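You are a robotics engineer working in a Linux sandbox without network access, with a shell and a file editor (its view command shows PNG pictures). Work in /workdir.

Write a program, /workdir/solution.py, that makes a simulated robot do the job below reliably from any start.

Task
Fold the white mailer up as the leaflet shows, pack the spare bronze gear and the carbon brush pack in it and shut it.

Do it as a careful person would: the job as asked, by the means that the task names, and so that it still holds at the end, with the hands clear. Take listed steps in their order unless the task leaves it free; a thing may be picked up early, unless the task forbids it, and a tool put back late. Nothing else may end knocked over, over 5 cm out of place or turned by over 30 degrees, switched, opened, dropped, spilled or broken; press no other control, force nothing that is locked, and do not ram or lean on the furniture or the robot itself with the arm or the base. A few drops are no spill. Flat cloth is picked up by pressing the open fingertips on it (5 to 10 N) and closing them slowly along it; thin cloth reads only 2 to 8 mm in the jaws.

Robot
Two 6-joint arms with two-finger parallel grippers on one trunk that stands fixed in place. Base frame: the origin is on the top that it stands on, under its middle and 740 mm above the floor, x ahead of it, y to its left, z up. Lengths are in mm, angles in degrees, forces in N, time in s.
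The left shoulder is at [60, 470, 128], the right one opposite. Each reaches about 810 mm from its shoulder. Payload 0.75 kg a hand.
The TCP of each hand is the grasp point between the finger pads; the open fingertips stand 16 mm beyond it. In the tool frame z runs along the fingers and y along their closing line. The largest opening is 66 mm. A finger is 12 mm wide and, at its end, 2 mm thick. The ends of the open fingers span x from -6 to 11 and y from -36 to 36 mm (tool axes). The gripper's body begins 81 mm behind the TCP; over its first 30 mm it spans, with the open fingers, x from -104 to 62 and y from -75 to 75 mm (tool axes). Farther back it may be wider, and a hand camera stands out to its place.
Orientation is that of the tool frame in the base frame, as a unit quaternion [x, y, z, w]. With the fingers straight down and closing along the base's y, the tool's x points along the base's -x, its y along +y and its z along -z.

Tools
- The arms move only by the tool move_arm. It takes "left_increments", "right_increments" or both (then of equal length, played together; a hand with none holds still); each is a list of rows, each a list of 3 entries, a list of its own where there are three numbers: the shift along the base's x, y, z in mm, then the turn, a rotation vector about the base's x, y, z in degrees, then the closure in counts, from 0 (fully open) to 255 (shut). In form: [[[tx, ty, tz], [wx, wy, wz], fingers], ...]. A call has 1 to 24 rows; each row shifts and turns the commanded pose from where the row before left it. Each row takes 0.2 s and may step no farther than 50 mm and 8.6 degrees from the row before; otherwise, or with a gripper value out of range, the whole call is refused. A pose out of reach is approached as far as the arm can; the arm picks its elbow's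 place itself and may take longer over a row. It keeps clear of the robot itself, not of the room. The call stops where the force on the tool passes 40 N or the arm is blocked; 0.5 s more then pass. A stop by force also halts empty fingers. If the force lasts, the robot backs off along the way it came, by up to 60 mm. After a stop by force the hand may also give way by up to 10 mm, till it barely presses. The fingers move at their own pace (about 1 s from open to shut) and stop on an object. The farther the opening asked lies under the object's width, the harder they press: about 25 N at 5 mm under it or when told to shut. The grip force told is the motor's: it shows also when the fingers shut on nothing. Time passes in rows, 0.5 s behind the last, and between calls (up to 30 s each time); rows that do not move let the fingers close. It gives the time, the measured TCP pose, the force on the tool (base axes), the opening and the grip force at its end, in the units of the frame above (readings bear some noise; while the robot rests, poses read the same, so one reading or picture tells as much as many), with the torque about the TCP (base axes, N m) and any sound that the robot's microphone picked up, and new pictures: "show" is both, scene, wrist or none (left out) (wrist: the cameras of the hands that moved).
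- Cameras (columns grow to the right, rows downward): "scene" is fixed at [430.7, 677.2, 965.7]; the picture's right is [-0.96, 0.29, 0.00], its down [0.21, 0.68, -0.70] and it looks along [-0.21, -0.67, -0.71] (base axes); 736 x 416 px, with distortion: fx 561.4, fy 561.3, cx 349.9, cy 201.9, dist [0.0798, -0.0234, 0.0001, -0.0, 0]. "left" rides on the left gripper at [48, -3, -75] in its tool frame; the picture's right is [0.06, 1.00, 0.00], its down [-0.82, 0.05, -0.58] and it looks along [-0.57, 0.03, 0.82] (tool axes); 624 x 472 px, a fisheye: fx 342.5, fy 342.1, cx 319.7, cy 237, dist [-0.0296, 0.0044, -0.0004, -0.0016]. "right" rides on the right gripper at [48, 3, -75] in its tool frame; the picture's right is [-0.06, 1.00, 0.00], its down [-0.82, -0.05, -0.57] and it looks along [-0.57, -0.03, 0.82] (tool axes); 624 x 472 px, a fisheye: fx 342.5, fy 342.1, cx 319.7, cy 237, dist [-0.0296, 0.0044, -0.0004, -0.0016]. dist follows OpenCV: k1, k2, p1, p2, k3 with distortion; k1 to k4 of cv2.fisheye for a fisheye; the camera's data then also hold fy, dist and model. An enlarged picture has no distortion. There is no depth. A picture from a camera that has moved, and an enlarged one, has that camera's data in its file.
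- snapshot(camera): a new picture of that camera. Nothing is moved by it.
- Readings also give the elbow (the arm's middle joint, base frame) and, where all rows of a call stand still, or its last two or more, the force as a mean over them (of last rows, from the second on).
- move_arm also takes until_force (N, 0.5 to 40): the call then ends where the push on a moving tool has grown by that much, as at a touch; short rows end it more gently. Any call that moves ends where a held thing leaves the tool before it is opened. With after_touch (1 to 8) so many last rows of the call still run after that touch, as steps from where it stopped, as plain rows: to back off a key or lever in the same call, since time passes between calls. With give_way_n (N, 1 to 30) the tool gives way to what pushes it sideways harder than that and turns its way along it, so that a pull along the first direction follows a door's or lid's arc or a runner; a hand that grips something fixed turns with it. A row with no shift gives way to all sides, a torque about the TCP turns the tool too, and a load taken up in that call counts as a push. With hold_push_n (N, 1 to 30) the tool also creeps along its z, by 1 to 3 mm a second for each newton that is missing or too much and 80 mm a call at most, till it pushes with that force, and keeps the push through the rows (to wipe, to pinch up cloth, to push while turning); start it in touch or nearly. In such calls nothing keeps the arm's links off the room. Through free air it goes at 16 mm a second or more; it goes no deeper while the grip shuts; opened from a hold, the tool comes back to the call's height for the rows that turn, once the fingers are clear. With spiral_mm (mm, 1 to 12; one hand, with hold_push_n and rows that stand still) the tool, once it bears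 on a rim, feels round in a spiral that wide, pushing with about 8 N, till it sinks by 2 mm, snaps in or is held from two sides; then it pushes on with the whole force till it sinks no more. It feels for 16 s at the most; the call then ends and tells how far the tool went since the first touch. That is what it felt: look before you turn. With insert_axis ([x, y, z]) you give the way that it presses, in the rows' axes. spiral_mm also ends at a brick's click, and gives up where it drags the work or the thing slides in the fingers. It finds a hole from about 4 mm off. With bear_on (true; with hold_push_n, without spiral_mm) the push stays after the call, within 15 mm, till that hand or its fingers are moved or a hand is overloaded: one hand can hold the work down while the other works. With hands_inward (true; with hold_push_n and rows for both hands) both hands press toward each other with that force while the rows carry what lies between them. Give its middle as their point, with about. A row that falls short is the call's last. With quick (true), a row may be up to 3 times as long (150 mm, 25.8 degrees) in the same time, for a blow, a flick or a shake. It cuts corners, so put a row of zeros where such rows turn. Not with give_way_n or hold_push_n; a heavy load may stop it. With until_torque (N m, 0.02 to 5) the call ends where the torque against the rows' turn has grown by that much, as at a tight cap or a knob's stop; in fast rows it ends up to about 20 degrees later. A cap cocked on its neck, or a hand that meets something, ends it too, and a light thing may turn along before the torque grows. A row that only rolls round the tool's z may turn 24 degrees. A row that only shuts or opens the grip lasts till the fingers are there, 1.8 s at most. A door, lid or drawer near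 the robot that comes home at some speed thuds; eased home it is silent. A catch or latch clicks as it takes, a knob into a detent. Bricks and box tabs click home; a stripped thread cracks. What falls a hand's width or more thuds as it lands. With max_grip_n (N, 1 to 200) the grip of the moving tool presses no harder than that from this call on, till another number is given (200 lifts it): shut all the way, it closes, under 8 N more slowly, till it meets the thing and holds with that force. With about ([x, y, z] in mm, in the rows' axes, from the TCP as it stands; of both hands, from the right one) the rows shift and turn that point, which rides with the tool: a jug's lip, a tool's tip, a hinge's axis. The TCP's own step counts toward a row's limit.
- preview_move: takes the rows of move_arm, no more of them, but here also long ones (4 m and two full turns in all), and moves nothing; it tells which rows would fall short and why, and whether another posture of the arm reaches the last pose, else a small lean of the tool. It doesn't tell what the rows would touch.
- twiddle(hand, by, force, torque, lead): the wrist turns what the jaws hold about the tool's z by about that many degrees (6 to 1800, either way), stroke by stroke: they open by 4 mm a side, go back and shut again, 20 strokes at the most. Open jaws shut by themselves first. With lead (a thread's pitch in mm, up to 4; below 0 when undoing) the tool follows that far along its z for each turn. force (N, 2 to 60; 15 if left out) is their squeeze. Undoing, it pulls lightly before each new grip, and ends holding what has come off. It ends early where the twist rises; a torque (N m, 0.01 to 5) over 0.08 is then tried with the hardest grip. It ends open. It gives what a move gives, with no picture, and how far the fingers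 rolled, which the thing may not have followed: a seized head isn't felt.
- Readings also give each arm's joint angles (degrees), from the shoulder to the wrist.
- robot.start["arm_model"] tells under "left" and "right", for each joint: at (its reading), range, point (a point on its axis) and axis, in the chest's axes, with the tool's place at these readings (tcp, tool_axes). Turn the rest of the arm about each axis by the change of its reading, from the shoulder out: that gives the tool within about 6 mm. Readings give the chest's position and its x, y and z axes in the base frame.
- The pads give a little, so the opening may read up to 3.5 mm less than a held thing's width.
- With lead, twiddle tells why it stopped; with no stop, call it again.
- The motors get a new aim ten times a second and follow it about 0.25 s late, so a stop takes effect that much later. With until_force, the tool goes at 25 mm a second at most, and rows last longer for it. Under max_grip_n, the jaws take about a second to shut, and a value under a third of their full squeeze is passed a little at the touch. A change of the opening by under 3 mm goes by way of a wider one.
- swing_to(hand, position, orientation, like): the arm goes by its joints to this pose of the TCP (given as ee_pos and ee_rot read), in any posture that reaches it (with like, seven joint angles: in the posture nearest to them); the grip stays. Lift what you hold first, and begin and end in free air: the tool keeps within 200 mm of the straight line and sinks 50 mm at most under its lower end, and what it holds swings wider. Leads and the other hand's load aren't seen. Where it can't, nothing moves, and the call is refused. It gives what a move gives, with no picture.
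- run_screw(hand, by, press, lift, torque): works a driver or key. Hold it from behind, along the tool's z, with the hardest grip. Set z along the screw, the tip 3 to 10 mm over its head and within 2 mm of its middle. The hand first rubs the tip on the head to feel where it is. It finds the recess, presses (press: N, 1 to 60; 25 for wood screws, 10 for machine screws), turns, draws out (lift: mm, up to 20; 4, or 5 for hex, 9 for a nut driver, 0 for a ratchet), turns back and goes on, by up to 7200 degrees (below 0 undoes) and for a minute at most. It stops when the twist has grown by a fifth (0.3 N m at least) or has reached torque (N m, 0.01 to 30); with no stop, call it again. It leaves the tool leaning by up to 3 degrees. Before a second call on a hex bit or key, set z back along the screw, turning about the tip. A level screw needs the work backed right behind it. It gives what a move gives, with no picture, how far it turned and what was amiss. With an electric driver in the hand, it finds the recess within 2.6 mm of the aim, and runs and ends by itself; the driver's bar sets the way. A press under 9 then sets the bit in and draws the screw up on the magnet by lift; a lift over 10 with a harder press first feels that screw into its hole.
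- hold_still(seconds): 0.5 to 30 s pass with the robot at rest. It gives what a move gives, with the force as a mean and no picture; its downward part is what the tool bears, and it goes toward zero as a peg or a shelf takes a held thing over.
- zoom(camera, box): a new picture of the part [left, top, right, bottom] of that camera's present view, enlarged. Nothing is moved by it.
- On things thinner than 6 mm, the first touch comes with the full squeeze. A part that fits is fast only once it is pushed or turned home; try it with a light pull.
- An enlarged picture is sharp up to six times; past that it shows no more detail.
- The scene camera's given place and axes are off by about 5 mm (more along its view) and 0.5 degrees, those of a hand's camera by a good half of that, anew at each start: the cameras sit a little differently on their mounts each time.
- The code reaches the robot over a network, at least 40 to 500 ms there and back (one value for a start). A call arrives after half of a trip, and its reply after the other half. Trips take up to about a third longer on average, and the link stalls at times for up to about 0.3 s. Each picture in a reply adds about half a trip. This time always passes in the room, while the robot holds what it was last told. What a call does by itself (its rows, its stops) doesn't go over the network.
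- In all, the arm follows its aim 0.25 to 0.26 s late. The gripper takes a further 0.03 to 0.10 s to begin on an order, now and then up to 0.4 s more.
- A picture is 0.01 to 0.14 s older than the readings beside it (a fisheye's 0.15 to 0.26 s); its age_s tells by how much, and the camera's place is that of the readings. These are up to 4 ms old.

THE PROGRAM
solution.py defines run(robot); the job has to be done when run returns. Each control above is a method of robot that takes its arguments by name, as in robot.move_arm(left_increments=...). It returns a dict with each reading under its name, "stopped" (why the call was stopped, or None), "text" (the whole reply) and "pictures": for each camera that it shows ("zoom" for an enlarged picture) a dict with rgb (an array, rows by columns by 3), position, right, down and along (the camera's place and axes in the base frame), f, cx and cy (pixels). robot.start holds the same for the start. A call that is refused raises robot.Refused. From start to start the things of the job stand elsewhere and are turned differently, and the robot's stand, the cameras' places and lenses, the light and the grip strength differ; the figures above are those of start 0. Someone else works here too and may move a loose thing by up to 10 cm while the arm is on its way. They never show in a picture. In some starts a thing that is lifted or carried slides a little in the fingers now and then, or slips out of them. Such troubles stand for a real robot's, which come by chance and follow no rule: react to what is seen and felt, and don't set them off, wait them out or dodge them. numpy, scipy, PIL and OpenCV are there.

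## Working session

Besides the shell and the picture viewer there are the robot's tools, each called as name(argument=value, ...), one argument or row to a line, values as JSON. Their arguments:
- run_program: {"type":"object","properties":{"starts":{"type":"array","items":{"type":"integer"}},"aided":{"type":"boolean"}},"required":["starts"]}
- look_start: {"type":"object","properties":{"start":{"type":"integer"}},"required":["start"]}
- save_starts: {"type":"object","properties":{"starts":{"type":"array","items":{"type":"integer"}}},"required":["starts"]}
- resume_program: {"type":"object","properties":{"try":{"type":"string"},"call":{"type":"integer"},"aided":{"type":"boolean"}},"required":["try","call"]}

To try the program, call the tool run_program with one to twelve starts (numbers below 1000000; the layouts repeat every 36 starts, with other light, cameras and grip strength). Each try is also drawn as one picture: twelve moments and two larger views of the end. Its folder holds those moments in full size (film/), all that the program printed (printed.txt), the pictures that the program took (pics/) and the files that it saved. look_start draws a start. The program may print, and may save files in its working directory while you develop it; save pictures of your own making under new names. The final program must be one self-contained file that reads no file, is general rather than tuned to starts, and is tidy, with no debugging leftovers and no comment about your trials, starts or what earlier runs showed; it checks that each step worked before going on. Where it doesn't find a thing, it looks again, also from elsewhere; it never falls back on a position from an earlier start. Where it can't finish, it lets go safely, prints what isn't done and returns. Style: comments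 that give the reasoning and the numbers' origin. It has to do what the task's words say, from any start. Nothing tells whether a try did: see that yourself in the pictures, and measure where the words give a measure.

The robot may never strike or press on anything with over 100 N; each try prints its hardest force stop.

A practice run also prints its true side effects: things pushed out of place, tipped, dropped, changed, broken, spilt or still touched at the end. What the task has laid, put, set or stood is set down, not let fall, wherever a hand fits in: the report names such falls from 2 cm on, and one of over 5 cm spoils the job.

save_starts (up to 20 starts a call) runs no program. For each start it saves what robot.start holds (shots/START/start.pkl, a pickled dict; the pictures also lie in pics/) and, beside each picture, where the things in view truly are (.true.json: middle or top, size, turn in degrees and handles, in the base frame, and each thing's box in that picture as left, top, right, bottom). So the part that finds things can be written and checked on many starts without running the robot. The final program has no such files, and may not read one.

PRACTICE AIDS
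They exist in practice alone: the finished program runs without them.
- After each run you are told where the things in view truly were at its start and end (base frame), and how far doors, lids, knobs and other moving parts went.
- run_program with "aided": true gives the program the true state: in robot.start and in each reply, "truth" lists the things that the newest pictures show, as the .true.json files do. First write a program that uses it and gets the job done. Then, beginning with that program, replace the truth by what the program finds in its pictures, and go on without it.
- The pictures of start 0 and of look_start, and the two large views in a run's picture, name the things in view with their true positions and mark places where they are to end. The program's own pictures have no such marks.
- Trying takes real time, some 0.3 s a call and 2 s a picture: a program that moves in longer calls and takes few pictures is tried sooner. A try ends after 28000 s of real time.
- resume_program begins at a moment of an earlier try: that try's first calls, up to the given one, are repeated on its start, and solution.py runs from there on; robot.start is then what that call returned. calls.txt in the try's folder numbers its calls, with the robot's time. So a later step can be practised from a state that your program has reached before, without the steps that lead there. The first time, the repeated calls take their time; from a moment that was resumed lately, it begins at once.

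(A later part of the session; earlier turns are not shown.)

View /tmp/sheet0.png

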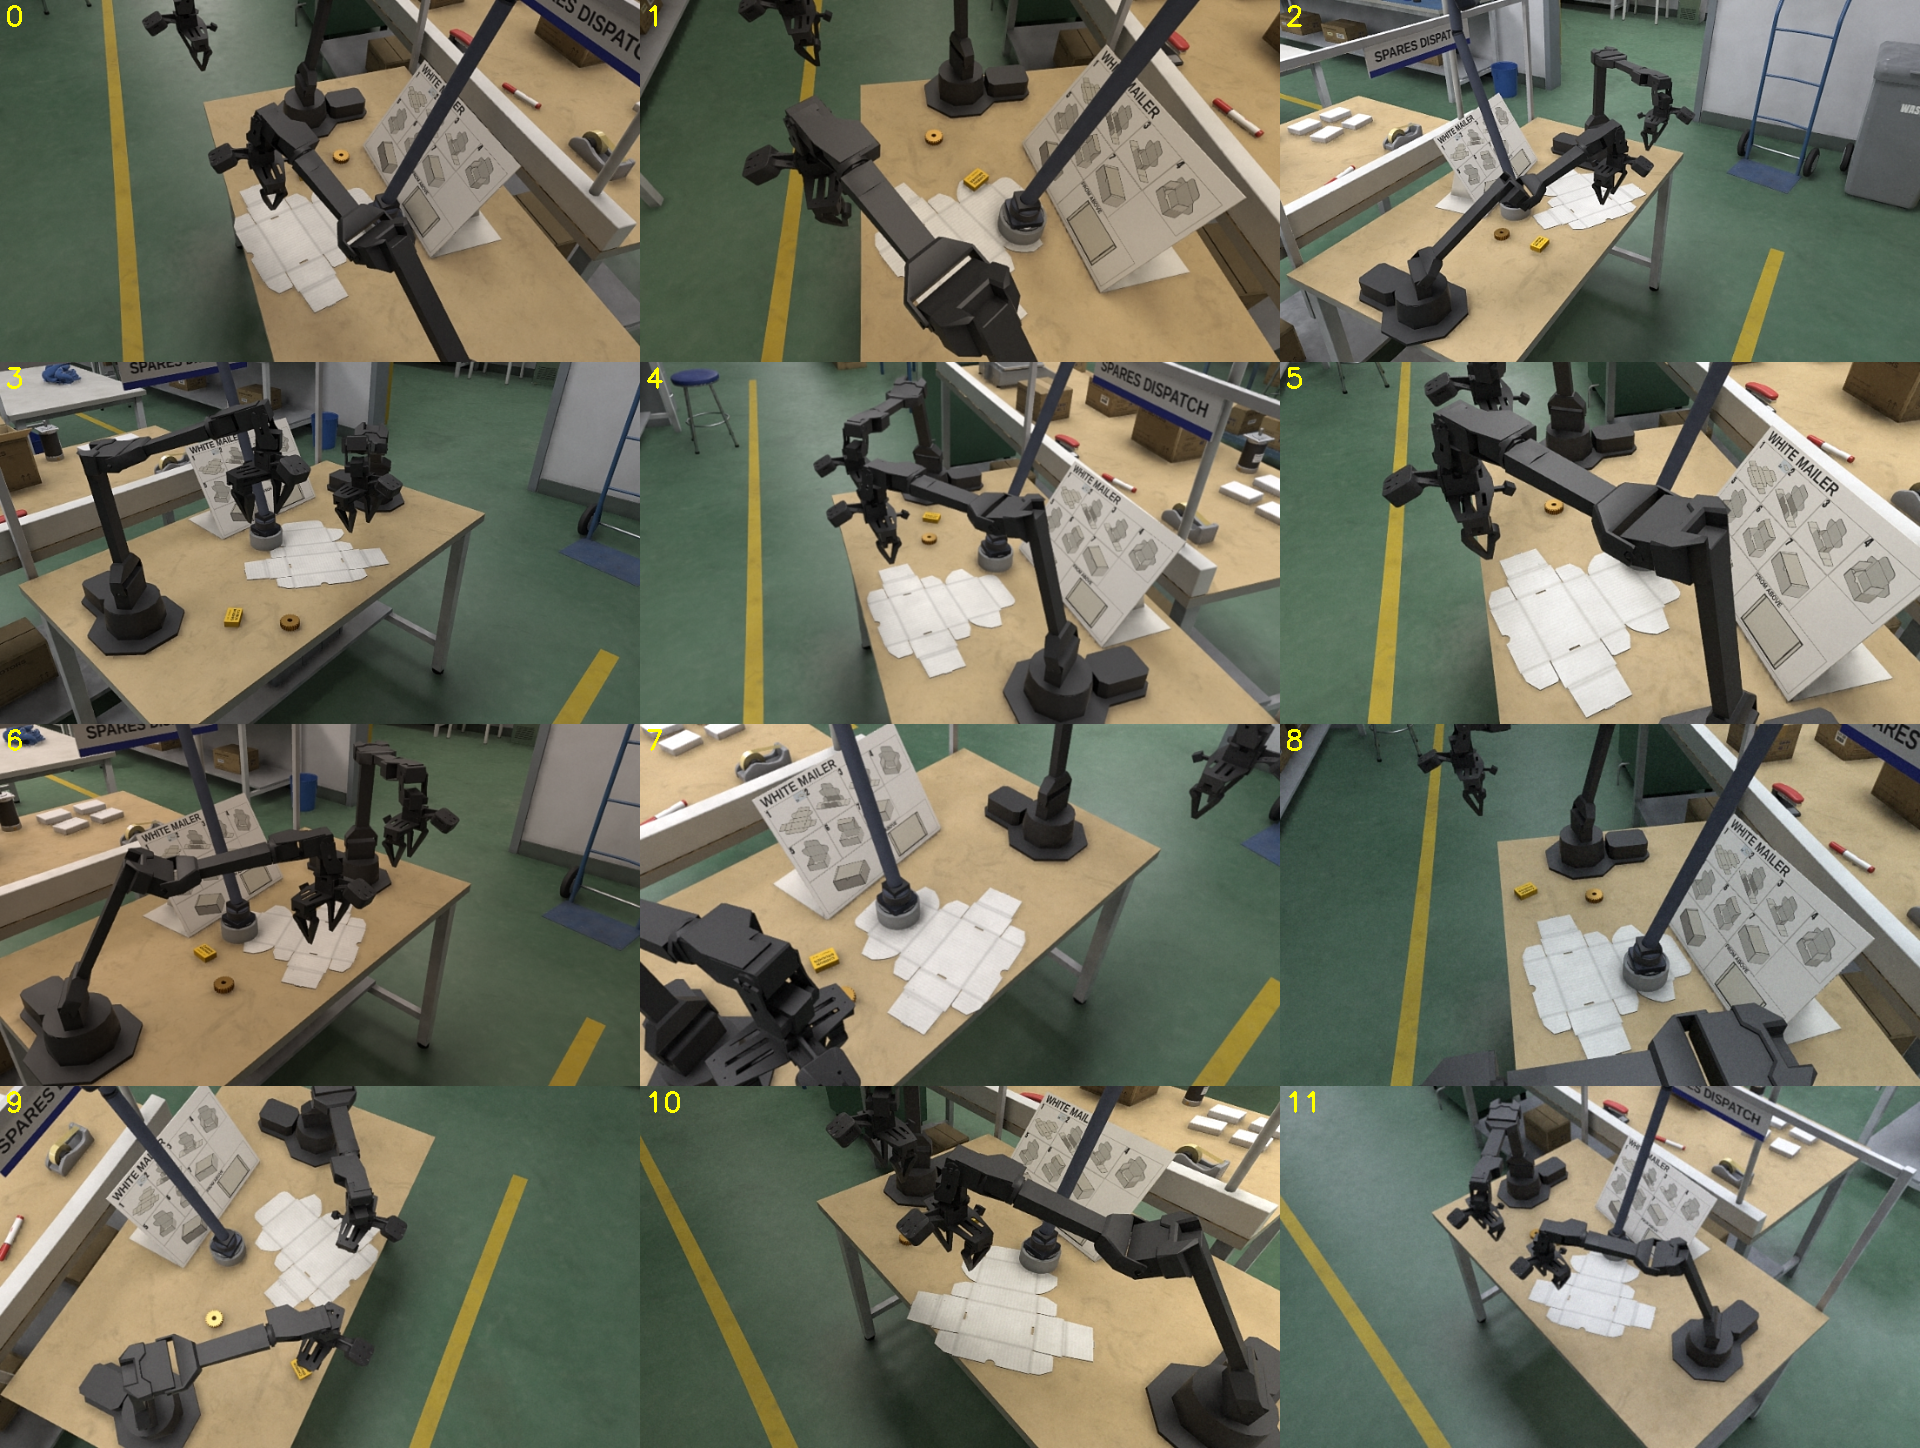

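View /tmp/sheet1.png

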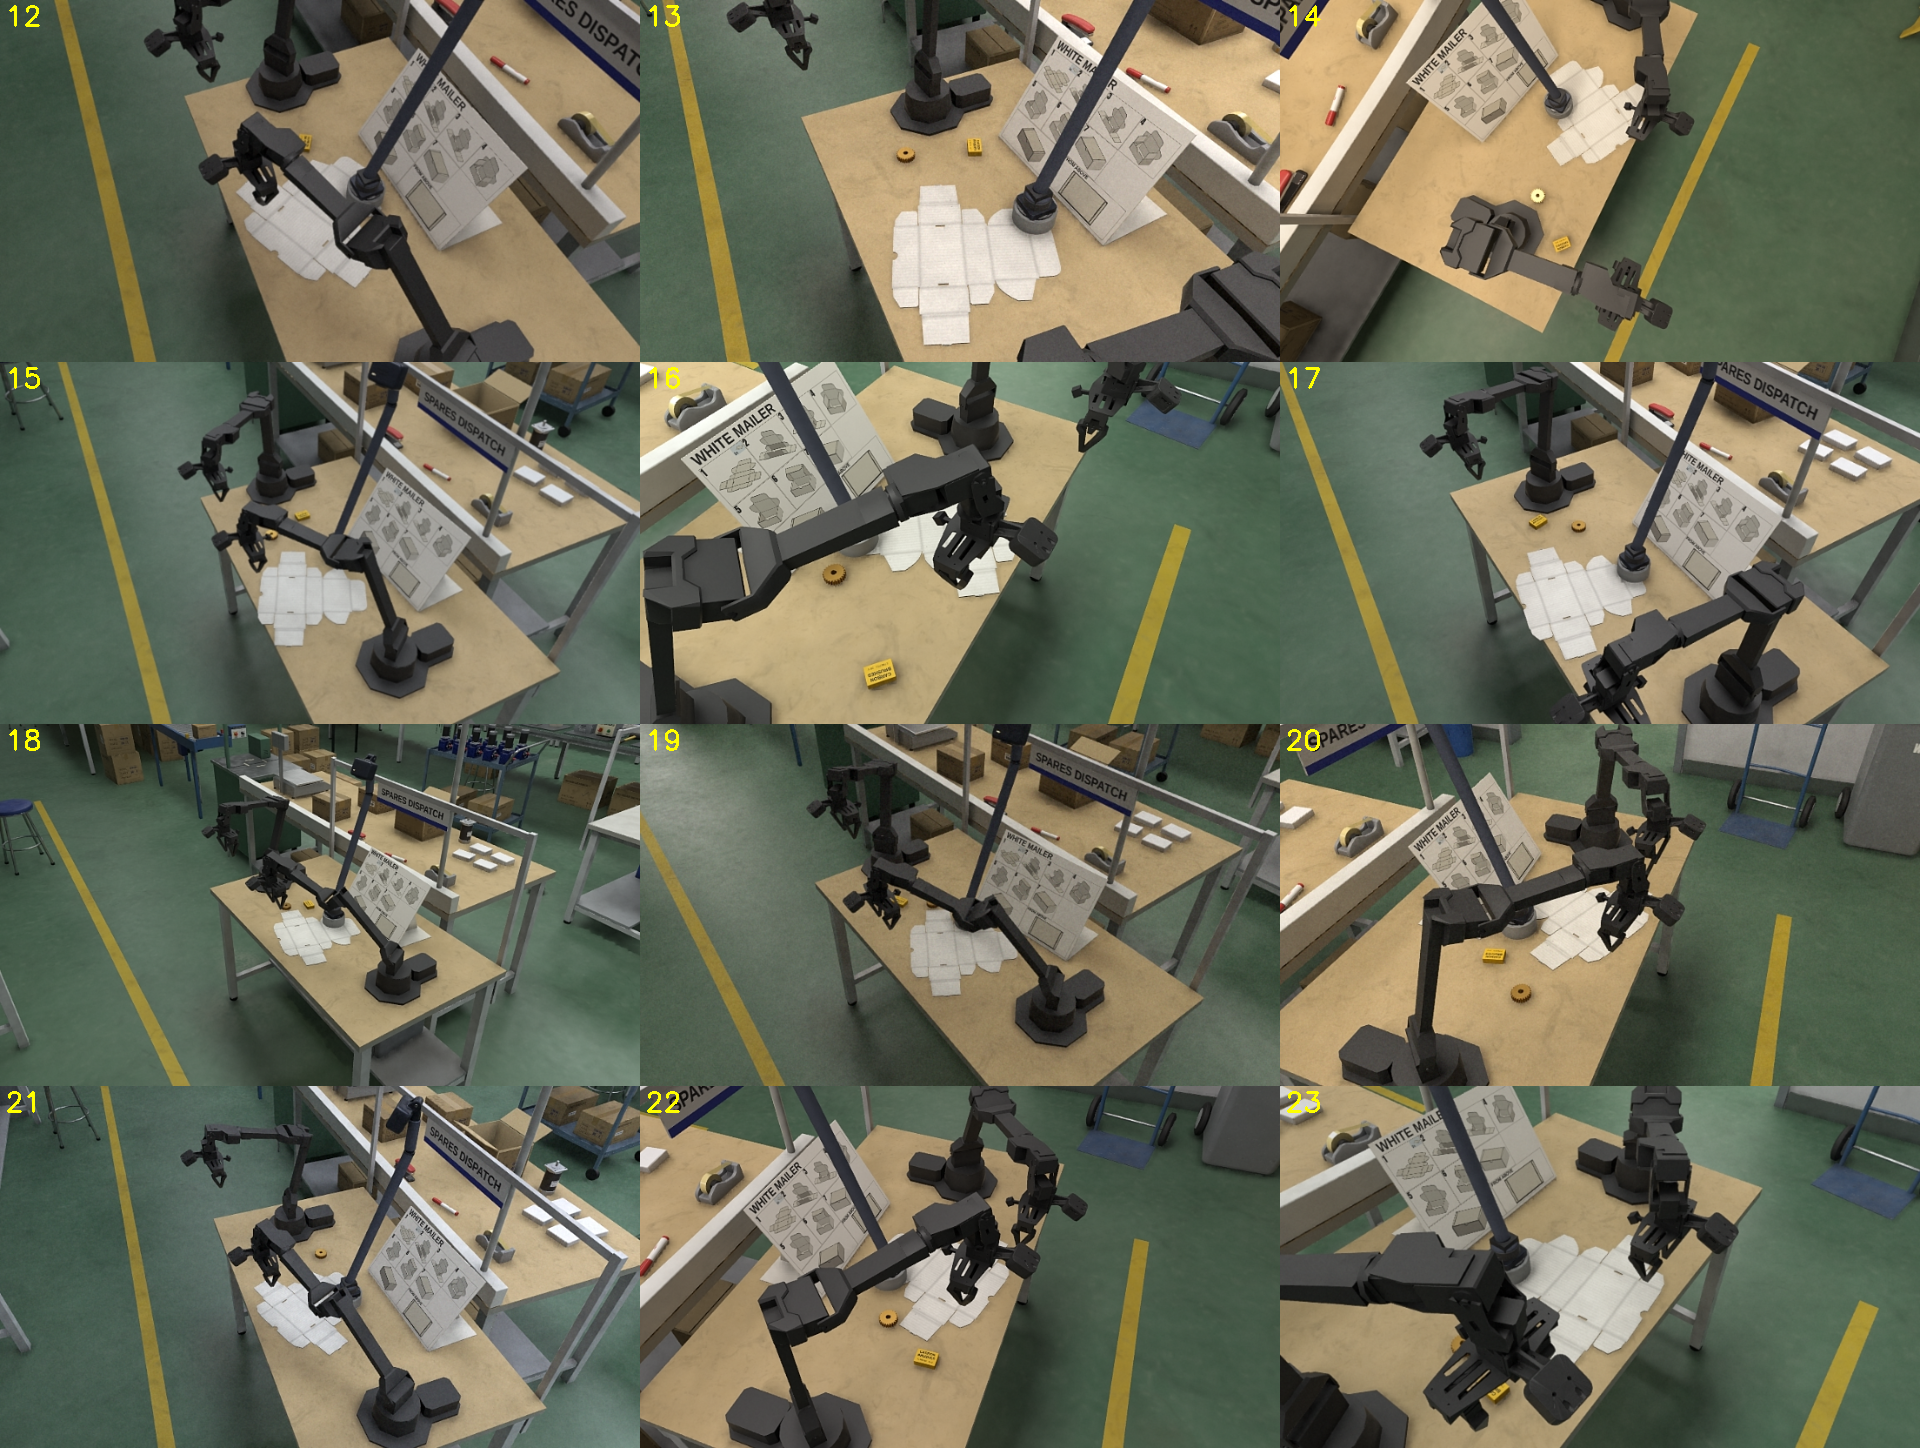

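View /tmp/sheet2.png

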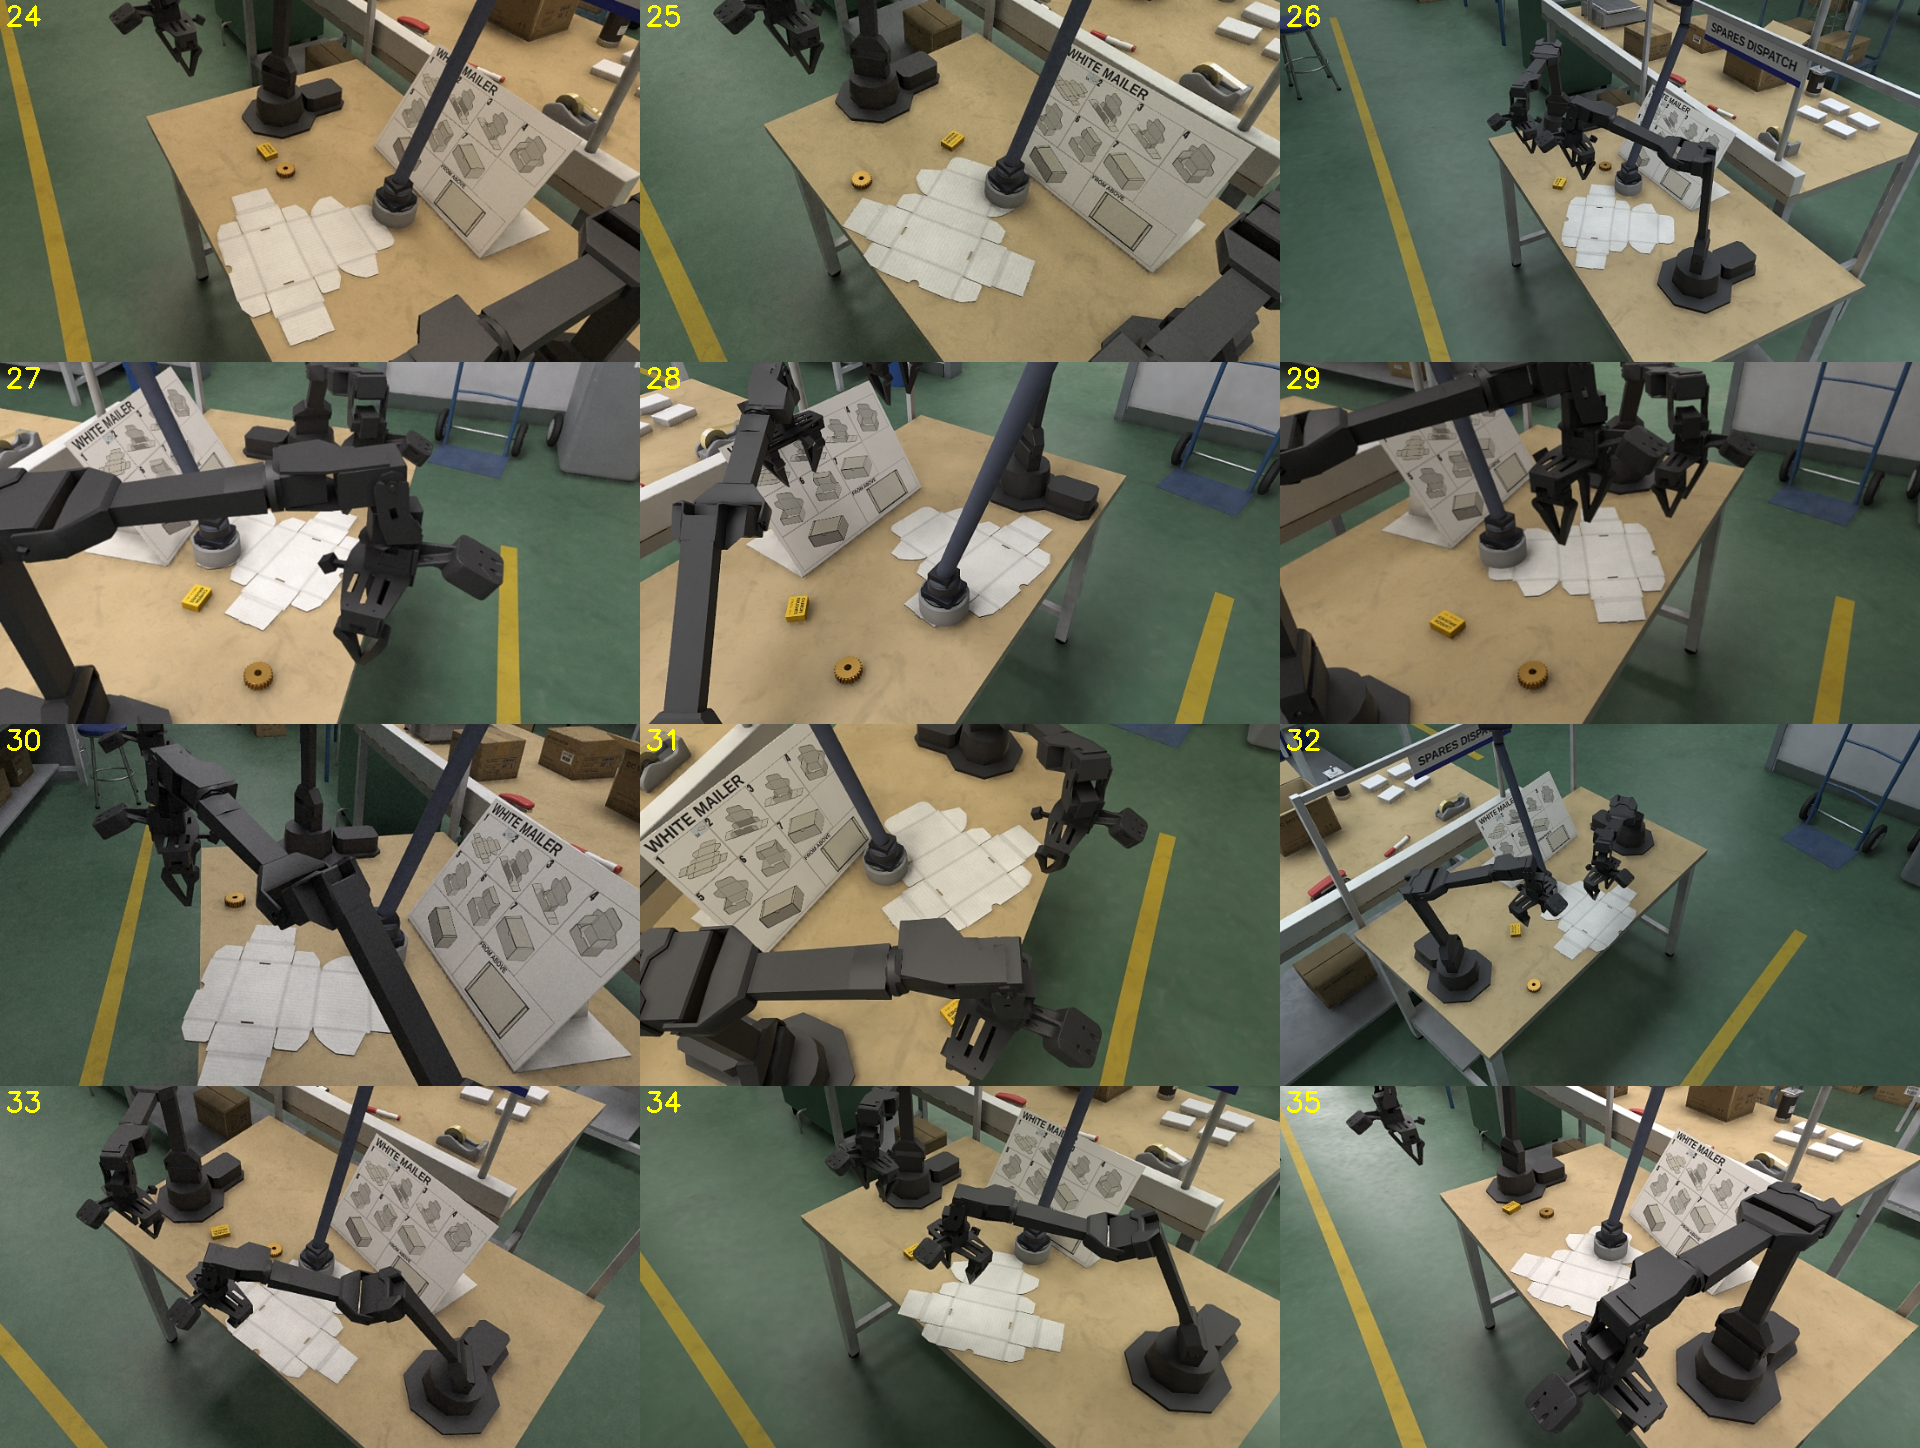

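```bash
cd /workdir; cat > solution.py <<'E'
import numpy as np, cv2
def sv(r,n):
    for c,p in r['pictures'].items():
        cv2.imwrite(f'{n}_{c}.png',p['rgb'][:,:,::-1])
def run(robot):
    print(robot.start.get('truth'))
    for i,b in enumerate([[470,50,720,320],[480,60,620,190],[560,110,700,250],[450,130,600,260],[500,200,640,310],[220,130,460,340]]):
        r=robot.zoom(camera='scene',box=b); sv(r,f'z{i}')
        print(r['text'])
    print([a for a in dir(robot) if not a.startswith('_')])
E
```

```text
(no output)
```

run_program(
  starts=[25],
  aided=true,
)

```text
start 25: the program ran to its end; ended at 1 s after 6 calls; force stops 0; side effects: none; picture: runs/003_start25/film.png
truly, at the start (base frame, mm): white mailer middle [213.0, 17.0, 2.0], turned 119.0 degrees; spare bronze gear middle [250.0, -226.0, 8.0], turned -122.0 degrees; white mailer inside top [210.0, 15.0, 3.0], turned 119.0 degrees; carbon brush pack middle [0.0, -201.0, 9.0], turned -167.0 degrees; white mailer left inner wall middle [299.0, -138.0, 2.0], turned to -0.0 degrees (shut 90.0, open 0.0); white mailer left wall top middle [283.0, -110.0, 2.0], turned to -0.0 degrees (shut 90.0, open 0.0); white mailer left back ear middle [195.0, -109.0, 2.0], turned to 0.0 degrees (shut 90.0, open 0.0); white mailer left outer wall middle [268.0, -82.0, 2.0], turned to -0.0 degrees (shut 90.0, open 0.0); white mailer left lid wing middle [123.0, -139.0, 2.0], turned to 0.0 degrees (shut 90.0, open 0.0); white mailer left front ear middle [329.0, -35.0, 2.0], turned to -0.0 degrees (shut 90.0, open 0.0); white mailer right front ear middle [232.0, 142.0, 2.0], turned to -0.0 degrees (shut 90.0, open 0.0); white mailer right inner wall middle [128.0, 171.0, 2.0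], turned to -0.0 degrees (shut 90.0, open 0.0)
truly, at the end (base frame, mm): white mailer middle [213.0, 17.0, 2.0], turned 119.0 degrees; spare bronze gear middle [250.0, -226.0, 8.0], turned -122.0 degrees; white mailer inside top [210.0, 15.0, 3.0], turned 119.0 degrees; carbon brush pack middle [0.0, -201.0, 9.0], turned -167.0 degrees; white mailer left inner wall middle [299.0, -138.0, 2.0], turned to -0.0 degrees (shut 90.0, open 0.0); white mailer left wall top middle [283.0, -110.0, 2.0], turned to -0.0 degrees (shut 90.0, open 0.0); white mailer left back ear middle [195.0, -109.0, 2.0], turned to 0.0 degrees (shut 90.0, open 0.0); white mailer left outer wall middle [268.0, -82.0, 2.0], turned to -0.0 degrees (shut 90.0, open 0.0); white mailer left lid wing middle [123.0, -139.0, 2.0], turned to 0.0 degrees (shut 90.0, open 0.0); white mailer left front ear middle [329.0, -35.0, 2.0], turned to -0.0 degrees (shut 90.0, open 0.0); white mailer right front ear middle [232.0, 142.0, 2.0], turned to -0.0 degrees (shut 90.0, open 0.0); white mailer right inner wall middle [128.0, 171.0, 2.0], turned to -0.0 degrees (shut 90.0, open 0.0)
truly, parts that move: white mailer left inner wall turns from 90 (shut) to 0 (open) degrees: -0 at the start, -0 to -0 on the way, -0 at the end; white mailer left wall top turns from 90 (shut) to 0 (open) degrees: -0 at the start, -0 to -0 on the way, -0 at the end; white mailer left back ear turns from 90 (shut) to 0 (open) degrees: 0 at the start, 0 to 0 on the way, 0 at the end; white mailer left outer wall turns from 90 (shut) to 0 (open) degrees: -0 at the start, -0 to -0 on the way, -0 at the end; white mailer left lid wing turns from 90 (shut) to 0 (open) degrees: 0 at the start, 0 to 0 on the way, 0 at the end; white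 mailer left front ear turns from 90 (shut) to 0 (open) degrees: -0 at the start, -0 to -0 on the way, -0 at the end; white mailer right front ear turns from 90 (shut) to 0 (open) degrees: -0 at the start, -0 to -0 on the way, -0 at the end; white mailer right inner wall turns from 90 (shut) to 0 (open) degrees: -0 at the start, -0 to -0 on the way, -0 at the end
tre': [213.0, 17.0, 2.0], 'size': [166.0, 98.0, 3.0], 'yaw': 119.0, 'tilt': 0, 'foot_top_z': [0.0, 3.0]}, {'name': 'spare bronze gear', 'centre': [250.0, -226.0, 8.0], 'size': [48.0, 48.0, 16.0], 'yaw': -122.0, 'tilt': 0, 'foot_top_z': [0.0, 16.0]}, {'name': 'white mailer inside', 'top': [210.0, 15.0, 3.0], 'size': [122.0, 71.0], 'yaw': 119.0}, {'name': 'carbon brush pack', 'centre': [0.0, -201.0, 9.0], 'size': [52.0, 36.0, 17.0], 'yaw': -167.0, 'tilt': 0, 'foot_top_z': [0.0, 17.0]}, {'name': 'white mailer left inner wall', 'centre': [299.0, -138.0, 2.0], 'handles': [[309.0, -156.0, 2.0]], 'moves': 'turns', 'axis': [-0.88, -0.48, 0.0], 'pivot': [285.0, -113.0, 2.0], 'now': -0.0, 'shut_open': [90.0, 0.0]}, {'name': 'white mailer left wall top', 'centre': [283.0, -110.0, 2.0], 'moves': 'turns', 'axis': [-0.88, -0.48, 0.0], 'pivot': [282.0, -107.0, 2.0], 'now': -0.0, 'shut_open': [90.0, 0.0]}, {'name': 'white mailer left back ear', 'centre': [195.0, -109.0, 2.0], 'handles': [[206.0, -121.0, 2.0]], 'moves': 'turns', 'axis': [-0.88, -0.48, 0.0], 'pivot': [183.0, -91.0, 2.0], 'now': 0.0, 'shut_open': [90.0, 0.0]}, {'name': 'white mailer left outer wall', 'centre': [268.0, -82.0, 2.0], 'moves': 'turns', 'axis': [-0.88, -0.48, 0.0], 'pivot': [254.0, -56.0, 2.0], 'now': -0.0, 'shut_open': [90.0, 0.0]}, {'name': 'white mailer left lid wing', 'centre': [123.0, -139.0, 2.0], 'handles': [[124.0, -161.0, 2.0]], 'moves': 'turns',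 'axis': [-0.88, -0.48, 0.0], 'pivot': [114.0, -120.0, 2.0], 'now': 0.0, 'shut_open': [90.0, 0.0]}, {'name': 'white mailer left front ear', 'centre': [329.0, -35.0, 2.0], 'handles': [[334.0, -51.0, 2.0]], 'moves': 'turns', 'axis': [-0.88, -0.48, 0.0], 'pivot': [321.0, -15.0, 2.0], 'now': -0.0, 'shut_open': [90.0, 0.0]}, {'name': 'white mailer right front ear', 'centre': [232.0, 142.0, 2.0], 'handles': [[221.0, 154.0, 2.0]], 'moves': 'turns', 'axis': [0.88, 0.48, 0.0], 'pivot': [244.0, 125.0, 2.0], 'now': -0.0, 'shut_open': [90.0, 0.0]}, {'name': 'white mailer right inner wall', 'centre': [128.0, 171.0, 2.0], 'handles': [[118.0, 189.0, 2.0]], 'moves': 'turns', 'axis': [0.88, 0.48, 0.0], 'pivot': [142.0, 146.0, 2.0], 'now': -0.0, 'shut_open': [90.0, 0.0]}]
1.55 times; it has an f, cx and cy of its own
3.23 times; it has an f, cx and cy of its own
3.01 times; it has an f, cx and cy of its own
3.21 times; it has an f, cx and cy of its own
3.81 times; it has an f, cx and cy of its own
1.99 times; it has an f, cx and cy of its own
['Refused', 'start']
```

```bash
cd /workdir; find runs/003_start25 | head -60; cat runs/003_start25/calls.txt; cat runs/003_start25/pics/001*.json; python3 -c "
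import cv2,glob
for f in sorted(glob.glob('runs/003_start25/z*.png')): print(f,cv2.imread(f).shape)"
```

```text
runs/003_start25
runs/003_start25/film
runs/003_start25/film/01_0s.png
runs/003_start25/film/06_1s.png
runs/003_start25/film/03_0s.png
runs/003_start25/film/08_1s.png
runs/003_start25/film/11_1s.png
runs/003_start25/film/02_0s.png
runs/003_start25/film/00_0s.png
runs/003_start25/film/04_0s.png
runs/003_start25/film/07_1s.png
runs/003_start25/film/10_1s.png
runs/003_start25/film/05_0s.png
runs/003_start25/film/09_1s.png
runs/003_start25/z4_zoom.png
runs/003_start25/z2_zoom.png
runs/003_start25/calls.txt
runs/003_start25/solution.py
runs/003_start25/z0_zoom.png
runs/003_start25/z1_zoom.png
runs/003_start25/printed.txt
runs/003_start25/z5_zoom.png
runs/003_start25/pics
runs/003_start25/pics/004_zoom.png
runs/003_start25/pics/000_scene.png
runs/003_start25/pics/003_zoom.json
runs/003_start25/pics/005_zoom.png
runs/003_start25/pics/000_left.json
runs/003_start25/pics/000_left.png
runs/003_start25/pics/002_zoom.json
runs/003_start25/pics/000_scene.json
runs/003_start25/pics/000_right.png
runs/003_start25/pics/001_zoom.png
runs/003_start25/pics/001_zoom.json
runs/003_start25/pics/006_zoom.json
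runs/003_start25/pics/006_zoom.png
runs/003_start25/pics/004_zoom.json
runs/003_start25/pics/003_zoom.png
runs/003_start25/pics/002_zoom.png
runs/003_start25/pics/005_zoom.json
runs/003_start25/pics/000_right.json
runs/003_start25/film.png
runs/003_start25/z3_zoom.png
1 0.1 s zoom
2 0.3 s zoom
3 0.5 s zoom
4 0.7 s zoom
5 0.9 s zoom
6 1.1 s zoom
{"position": [557.0, 489.4, 877.3], "right": [-0.7996, 0.6006, 0.0], "down": [0.4512, 0.6007, -0.66], "along": [-0.3964, -0.5277, -0.7513], "f": 871.9, "cx": 152.0, "cy": 233.7, "age_s": 0.046}runs/003_start25/z0_zoom.png (416, 736, 3)
runs/003_start25/z1_zoom.png (416, 736, 3)
runs/003_start25/z2_zoom.png (416, 736, 3)
runs/003_start25/z3_zoom.png (416, 736, 3)
runs/003_start25/z4_zoom.png (416, 736, 3)
runs/003_start25/z5_zoom.png (416, 736, 3)
```

```bash
cd /workdir; python3 -c "
import cv2,glob,numpy as np
ims=[cv2.imread(f) for f in sorted(glob.glob('runs/003_start25/z*.png'))]
cv2.imwrite('/tmp/a.png',np.vstack([np.hstack(ims[i*2:i*2+2]) for i in range(3)]))"
```

```text
(no output)
```

View /tmp/a.png

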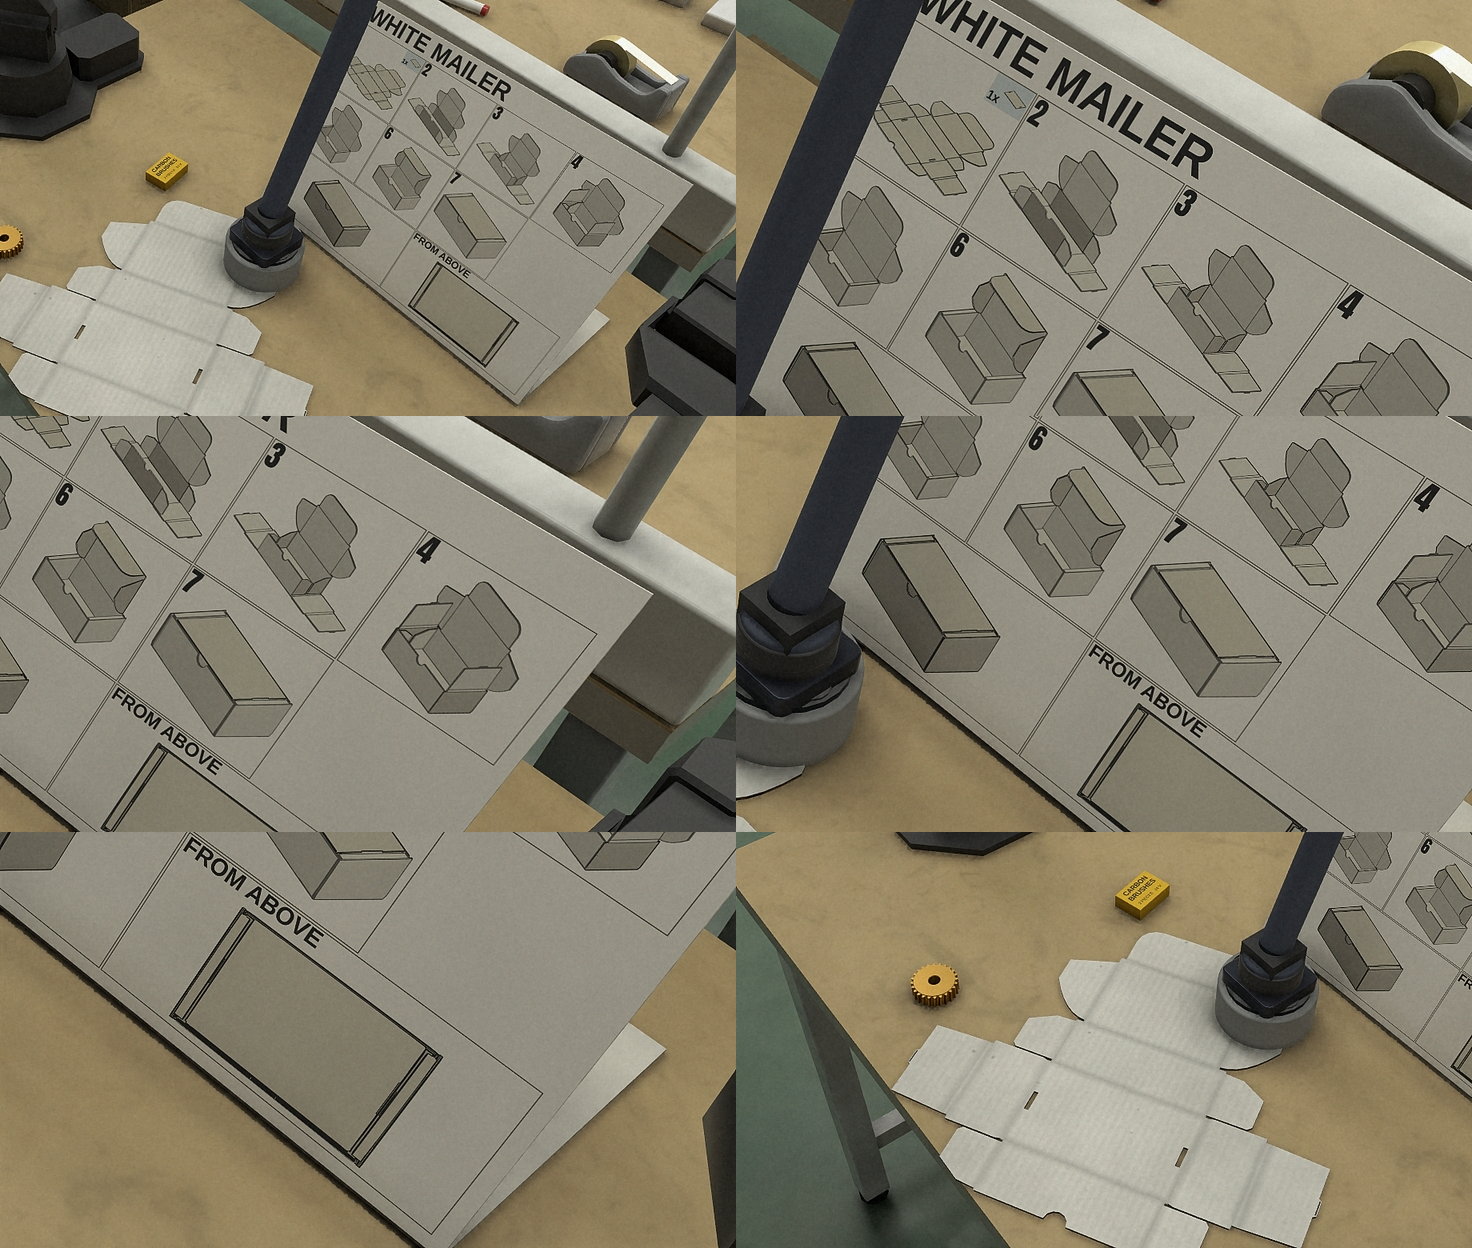

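```bash
cd /workdir; cat > geo.py <<'E'
import json,numpy as np,collections
acc=collections.defaultdict(lambda:collections.defaultdict(list))
other=[]
for s in range(36):
    th={}
    for c in ['scene','left','right']:
        for t in json.load(open(f'shots/{s}/pics/000_{c}.true.json'))['things']: th.setdefault(t['name'],t)
    m=th['white mailer']; c=np.array(m['centre']);a=np.radians(m['yaw'])
    # refine yaw with LS using far points
    R=np.array([[np.cos(a),np.sin(a),0],[-np.sin(a),np.cos(a),0],[0,0,1]])
    for n,t in th.items():
        if n.startswith('white mailer '):
            for k in ['centre','pivot','top']:
                if k in t: acc[n][k].append(R@(np.array(t[k])-c*[1,1,0]))
            if 'handles' in t: acc[n]['h'].append(R@(np.array(t['handles'][0])-c*[1,1,0]))
            if 'axis' in t: acc[n]['ax'].append(R@np.array(t['axis']))
            if 'shut_open' in t: acc[n]['so'].append(t['shut_open'])
        elif n not in('white mailer','spare bronze gear','carbon brush pack'): other.append((s,t))
for n,d in sorted(acc.items()):
    print(n[13:],len(d.get('centre',[])),{k:np.round(np.mean(v,0),1).tolist() for k,v in d.items()})
print(other)
E
python3 geo.py
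```

```text
back wall 29 {'centre': [0.2, 78.1, 2.0], 'pivot': [0.1, 48.9, 2.0], 'ax': [1.0, -0.0, 0.0], 'so': [90.0, 0.0]}
front wall 30 {'centre': [-0.1, -77.7, 2.0], 'pivot': [-0.1, -49.0, 2.0], 'ax': [-1.0, 0.0, 0.0], 'so': [90.0, 0.0]}
inside 0 {'top': [0.0, 3.9, 3.0]}
left back ear 31 {'centre': [-101.1, 76.6, 2.0], 'pivot': [-79.7, 78.9, 2.0], 'h': [-116.7, 72.8, 2.0], 'ax': [0.0, 1.0, 0.0], 'so': [90.0, 0.0]}
left front ear 34 {'centre': [-101.3, -76.6, 2.0], 'pivot': [-79.9, -78.8, 2.0], 'h': [-116.9, -72.8, 2.0], 'ax': [0.0, 1.0, 0.0], 'so': [90.0, 0.0]}
left inner wall 34 {'centre': [-176.3, 0.1, 2.0], 'pivot': [-148.1, 0.1, 2.0], 'h': [-197.1, 0.2, 2.0], 'ax': [0.0, 1.0, 0.0], 'so': [90.0, 0.0]}
left lid wing 10 {'centre': [-92.5, 154.4, 2.0], 'pivot': [-71.6, 153.0, 2.0], 'h': [-112.5, 164.1, 2.0], 'ax': [0.0, 1.0, 0.0], 'so': [90.0, 0.0]}
left outer wall 34 {'centre': [-112.4, 0.1, 2.0], 'pivot': [-83.3, 0.1, 2.0], 'ax': [0.0, 1.0, 0.0], 'so': [90.0, 0.0]}
left wall top 34 {'centre': [-144.8, 0.1, 2.0], 'pivot': [-141.3, 0.1, 2.0], 'ax': [0.0, 1.0, 0.0], 'so': [90.0, 0.0]}
lid 7 {'centre': [0.6, 154.4, 2.0], 'pivot': [0.4, 107.0, 2.0], 'ax': [1.0, -0.0, 0.0], 'so': [90.0, 0.0]}
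right back ear 26 {'centre': [101.3, 76.4, 2.0], 'pivot': [80.1, 78.6, 2.0], 'h': [117.0, 72.6, 2.0], 'ax': [-0.0, -1.0, 0.0], 'so': [90.0, 0.0]}
right front ear 31 {'centre': [101.1, -76.7, 2.0], 'pivot': [79.9, -78.9, 2.0], 'h': [116.9, -72.9, 2.0], 'ax': [-0.0, -1.0, 0.0], 'so': [90.0, 0.0]}
right inner wall 25 {'centre': [176.4, -0.2, 2.0], 'pivot': [148.0, -0.3, 2.0], 'h': [197.1, -0.3, 2.0], 'ax': [-0.0, -1.0, 0.0], 'so': [90.0, 0.0]}
right lid wing 5 {'centre': [92.8, 154.3, 2.0], 'pivot': [71.7, 152.5, 2.0], 'h': [113.0, 163.8, 2.0], 'ax': [0.0, -1.0, 0.0], 'so': [90.0, 0.0]}
right outer wall 30 {'centre': [112.5, -0.1, 2.0], 'pivot': [83.5, -0.1, 2.0], 'ax': [-0.0, -1.0, 0.0], 'so': [90.0, 0.0]}
right wall top 29 {'centre': [144.9, -0.2, 2.0], 'pivot': [141.3, -0.2, 2.0], 'ax': [-0.0, -1.0, 0.0], 'so': [90.0, 0.0]}
tuck flap 1 {'centre': [1.5, 227.0, 2.0], 'pivot': [1.6, 200.7, 2.0], 'h': [1.8, 244.3, 2.0], 'ax': [1.0, -0.0, 0.0], 'so': [90.0, 0.0]}
[(28, {'name': 'leaflet', 'centre': [392.0, -110.0, 133.0], 'size': [420.0, 193.0, 265.0], 'yaw': -91.0, 'tilt': 0, 'foot_top_z': [0.0, 265.0], 'box': [89, 18, 324, 249]})]
```

```bash
mkdir -p /workdir/dev; cd /workdir
cat > dev/base0.py <<'E'
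import numpy as np, cv2, pickle
from scipy.spatial.transform import Rotation as Rot
def unit(v):
    v=np.asarray(v,float); return v/np.linalg.norm(v)
def toolR(z,y):
    z=unit(z); y=np.asarray(y,float); y=unit(y-z*(y@z)); return np.column_stack([np.cross(y,z),y,z])
class Rig:
    def __init__(s,robot):
        s.r=robot; s.last=robot.start; s.log=[]
        s.cmd={h:s.pose(h) for h in('left','right')}
        s.grip={h:0 for h in s.cmd}
    def pose(s,h):
        return np.array(s.last[h+'_ee_pos'],float),Rot.from_quat(s.last[h+'_ee_rot']).as_matrix()
    def go(s,left=None,right=None,step=30,rstep=7,show='none',**kw):
        T={h:t for h,t in(('left',left),('right',right)) if t is not None}
        n=1
        for h,t in T.items():
            p,R=s.cmd[h]
            n=max(n,int(np.ceil(np.linalg.norm(np.array(t[0])-p)/step)),int(np.ceil(np.degrees(Rot.from_matrix(t[1]@R.T).magnitude())/rstep)))
        rows={}
        for h,t in T.items():
            p,R=s.cmd[h]
            if len(t)>2: s.grip[h]=t[2]
            rows[h]=[[((np.array(t[0])-p)/n).tolist(),(Rot.from_matrix(t[1]@R.T).as_rotvec(degrees=True)/n).tolist(),s.grip[h]]]*n
            s.cmd[h]=(np.array(t[0],float),t[1])
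        for i in range(0,n,24):
            s.last=s.r.move_arm(**{h+'_increments':r[i:i+24] for h,r in rows.items()},show=show if i+24>=n else 'none',**kw)
            if s.last['stopped']: print('STOP',s.last['stopped']); break
        for h in T:
            p,R=s.pose(h)
            print(h,'t',s.last['clock'],'err',np.round(p-s.cmd[h][0],1),np.round(Rot.from_matrix(R@s.cmd[h][1].T).as_rotvec(degrees=True),1),'F',s.last[h+'_force'],'q',s.last[h+'_joint angles'])
        return s.last
E
cat dev/base0.py > solution.py; cat >> solution.py <<'E'
def run(robot):
    g=Rig(robot)
    D=toolR([0,0,-1],[0,1,0])
    for i in range(3):
        r=g.go(left=g.cmd['left'],right=g.cmd['right'])
    print(r['text'])
    g.go(left=([380,430,250],D),right=([380,-430,250],D),show='scene')
    cam=robot.start['pictures']['scene']
    m=[t for t in g.last['truth'] if t['name']=='white mailer'][0]
    a=np.radians(m['yaw']); U=np.array([np.cos(a),np.sin(a),0]);V=np.array([-np.sin(a),np.cos(a),0]);c=np.array(m['centre'])
    def px(P):
        d=P-cam['position']; return np.array([d@cam['right'],d@cam['down']])/(d@cam['along'])*cam['f']+[cam['cx'],cam['cy']]
    for u,v,w in[(0,60,170),(-120,0,62),(120,0,62),(0,-40,62),(0,170,70)]:
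        x,y=px(c+u*U+v*V)
        robot.zoom(camera='scene',box=[int(x-w),int(y-w*.565),int(x+w),int(y+w*.565)])
    for y in (0,100,-100):
        R=toolR([0,-.2,-1],[1,0,0])
        r=g.go(left=(c+[0,y,160],R),show='both')
    print(r['text'])
E
```

```text
(no output)
```

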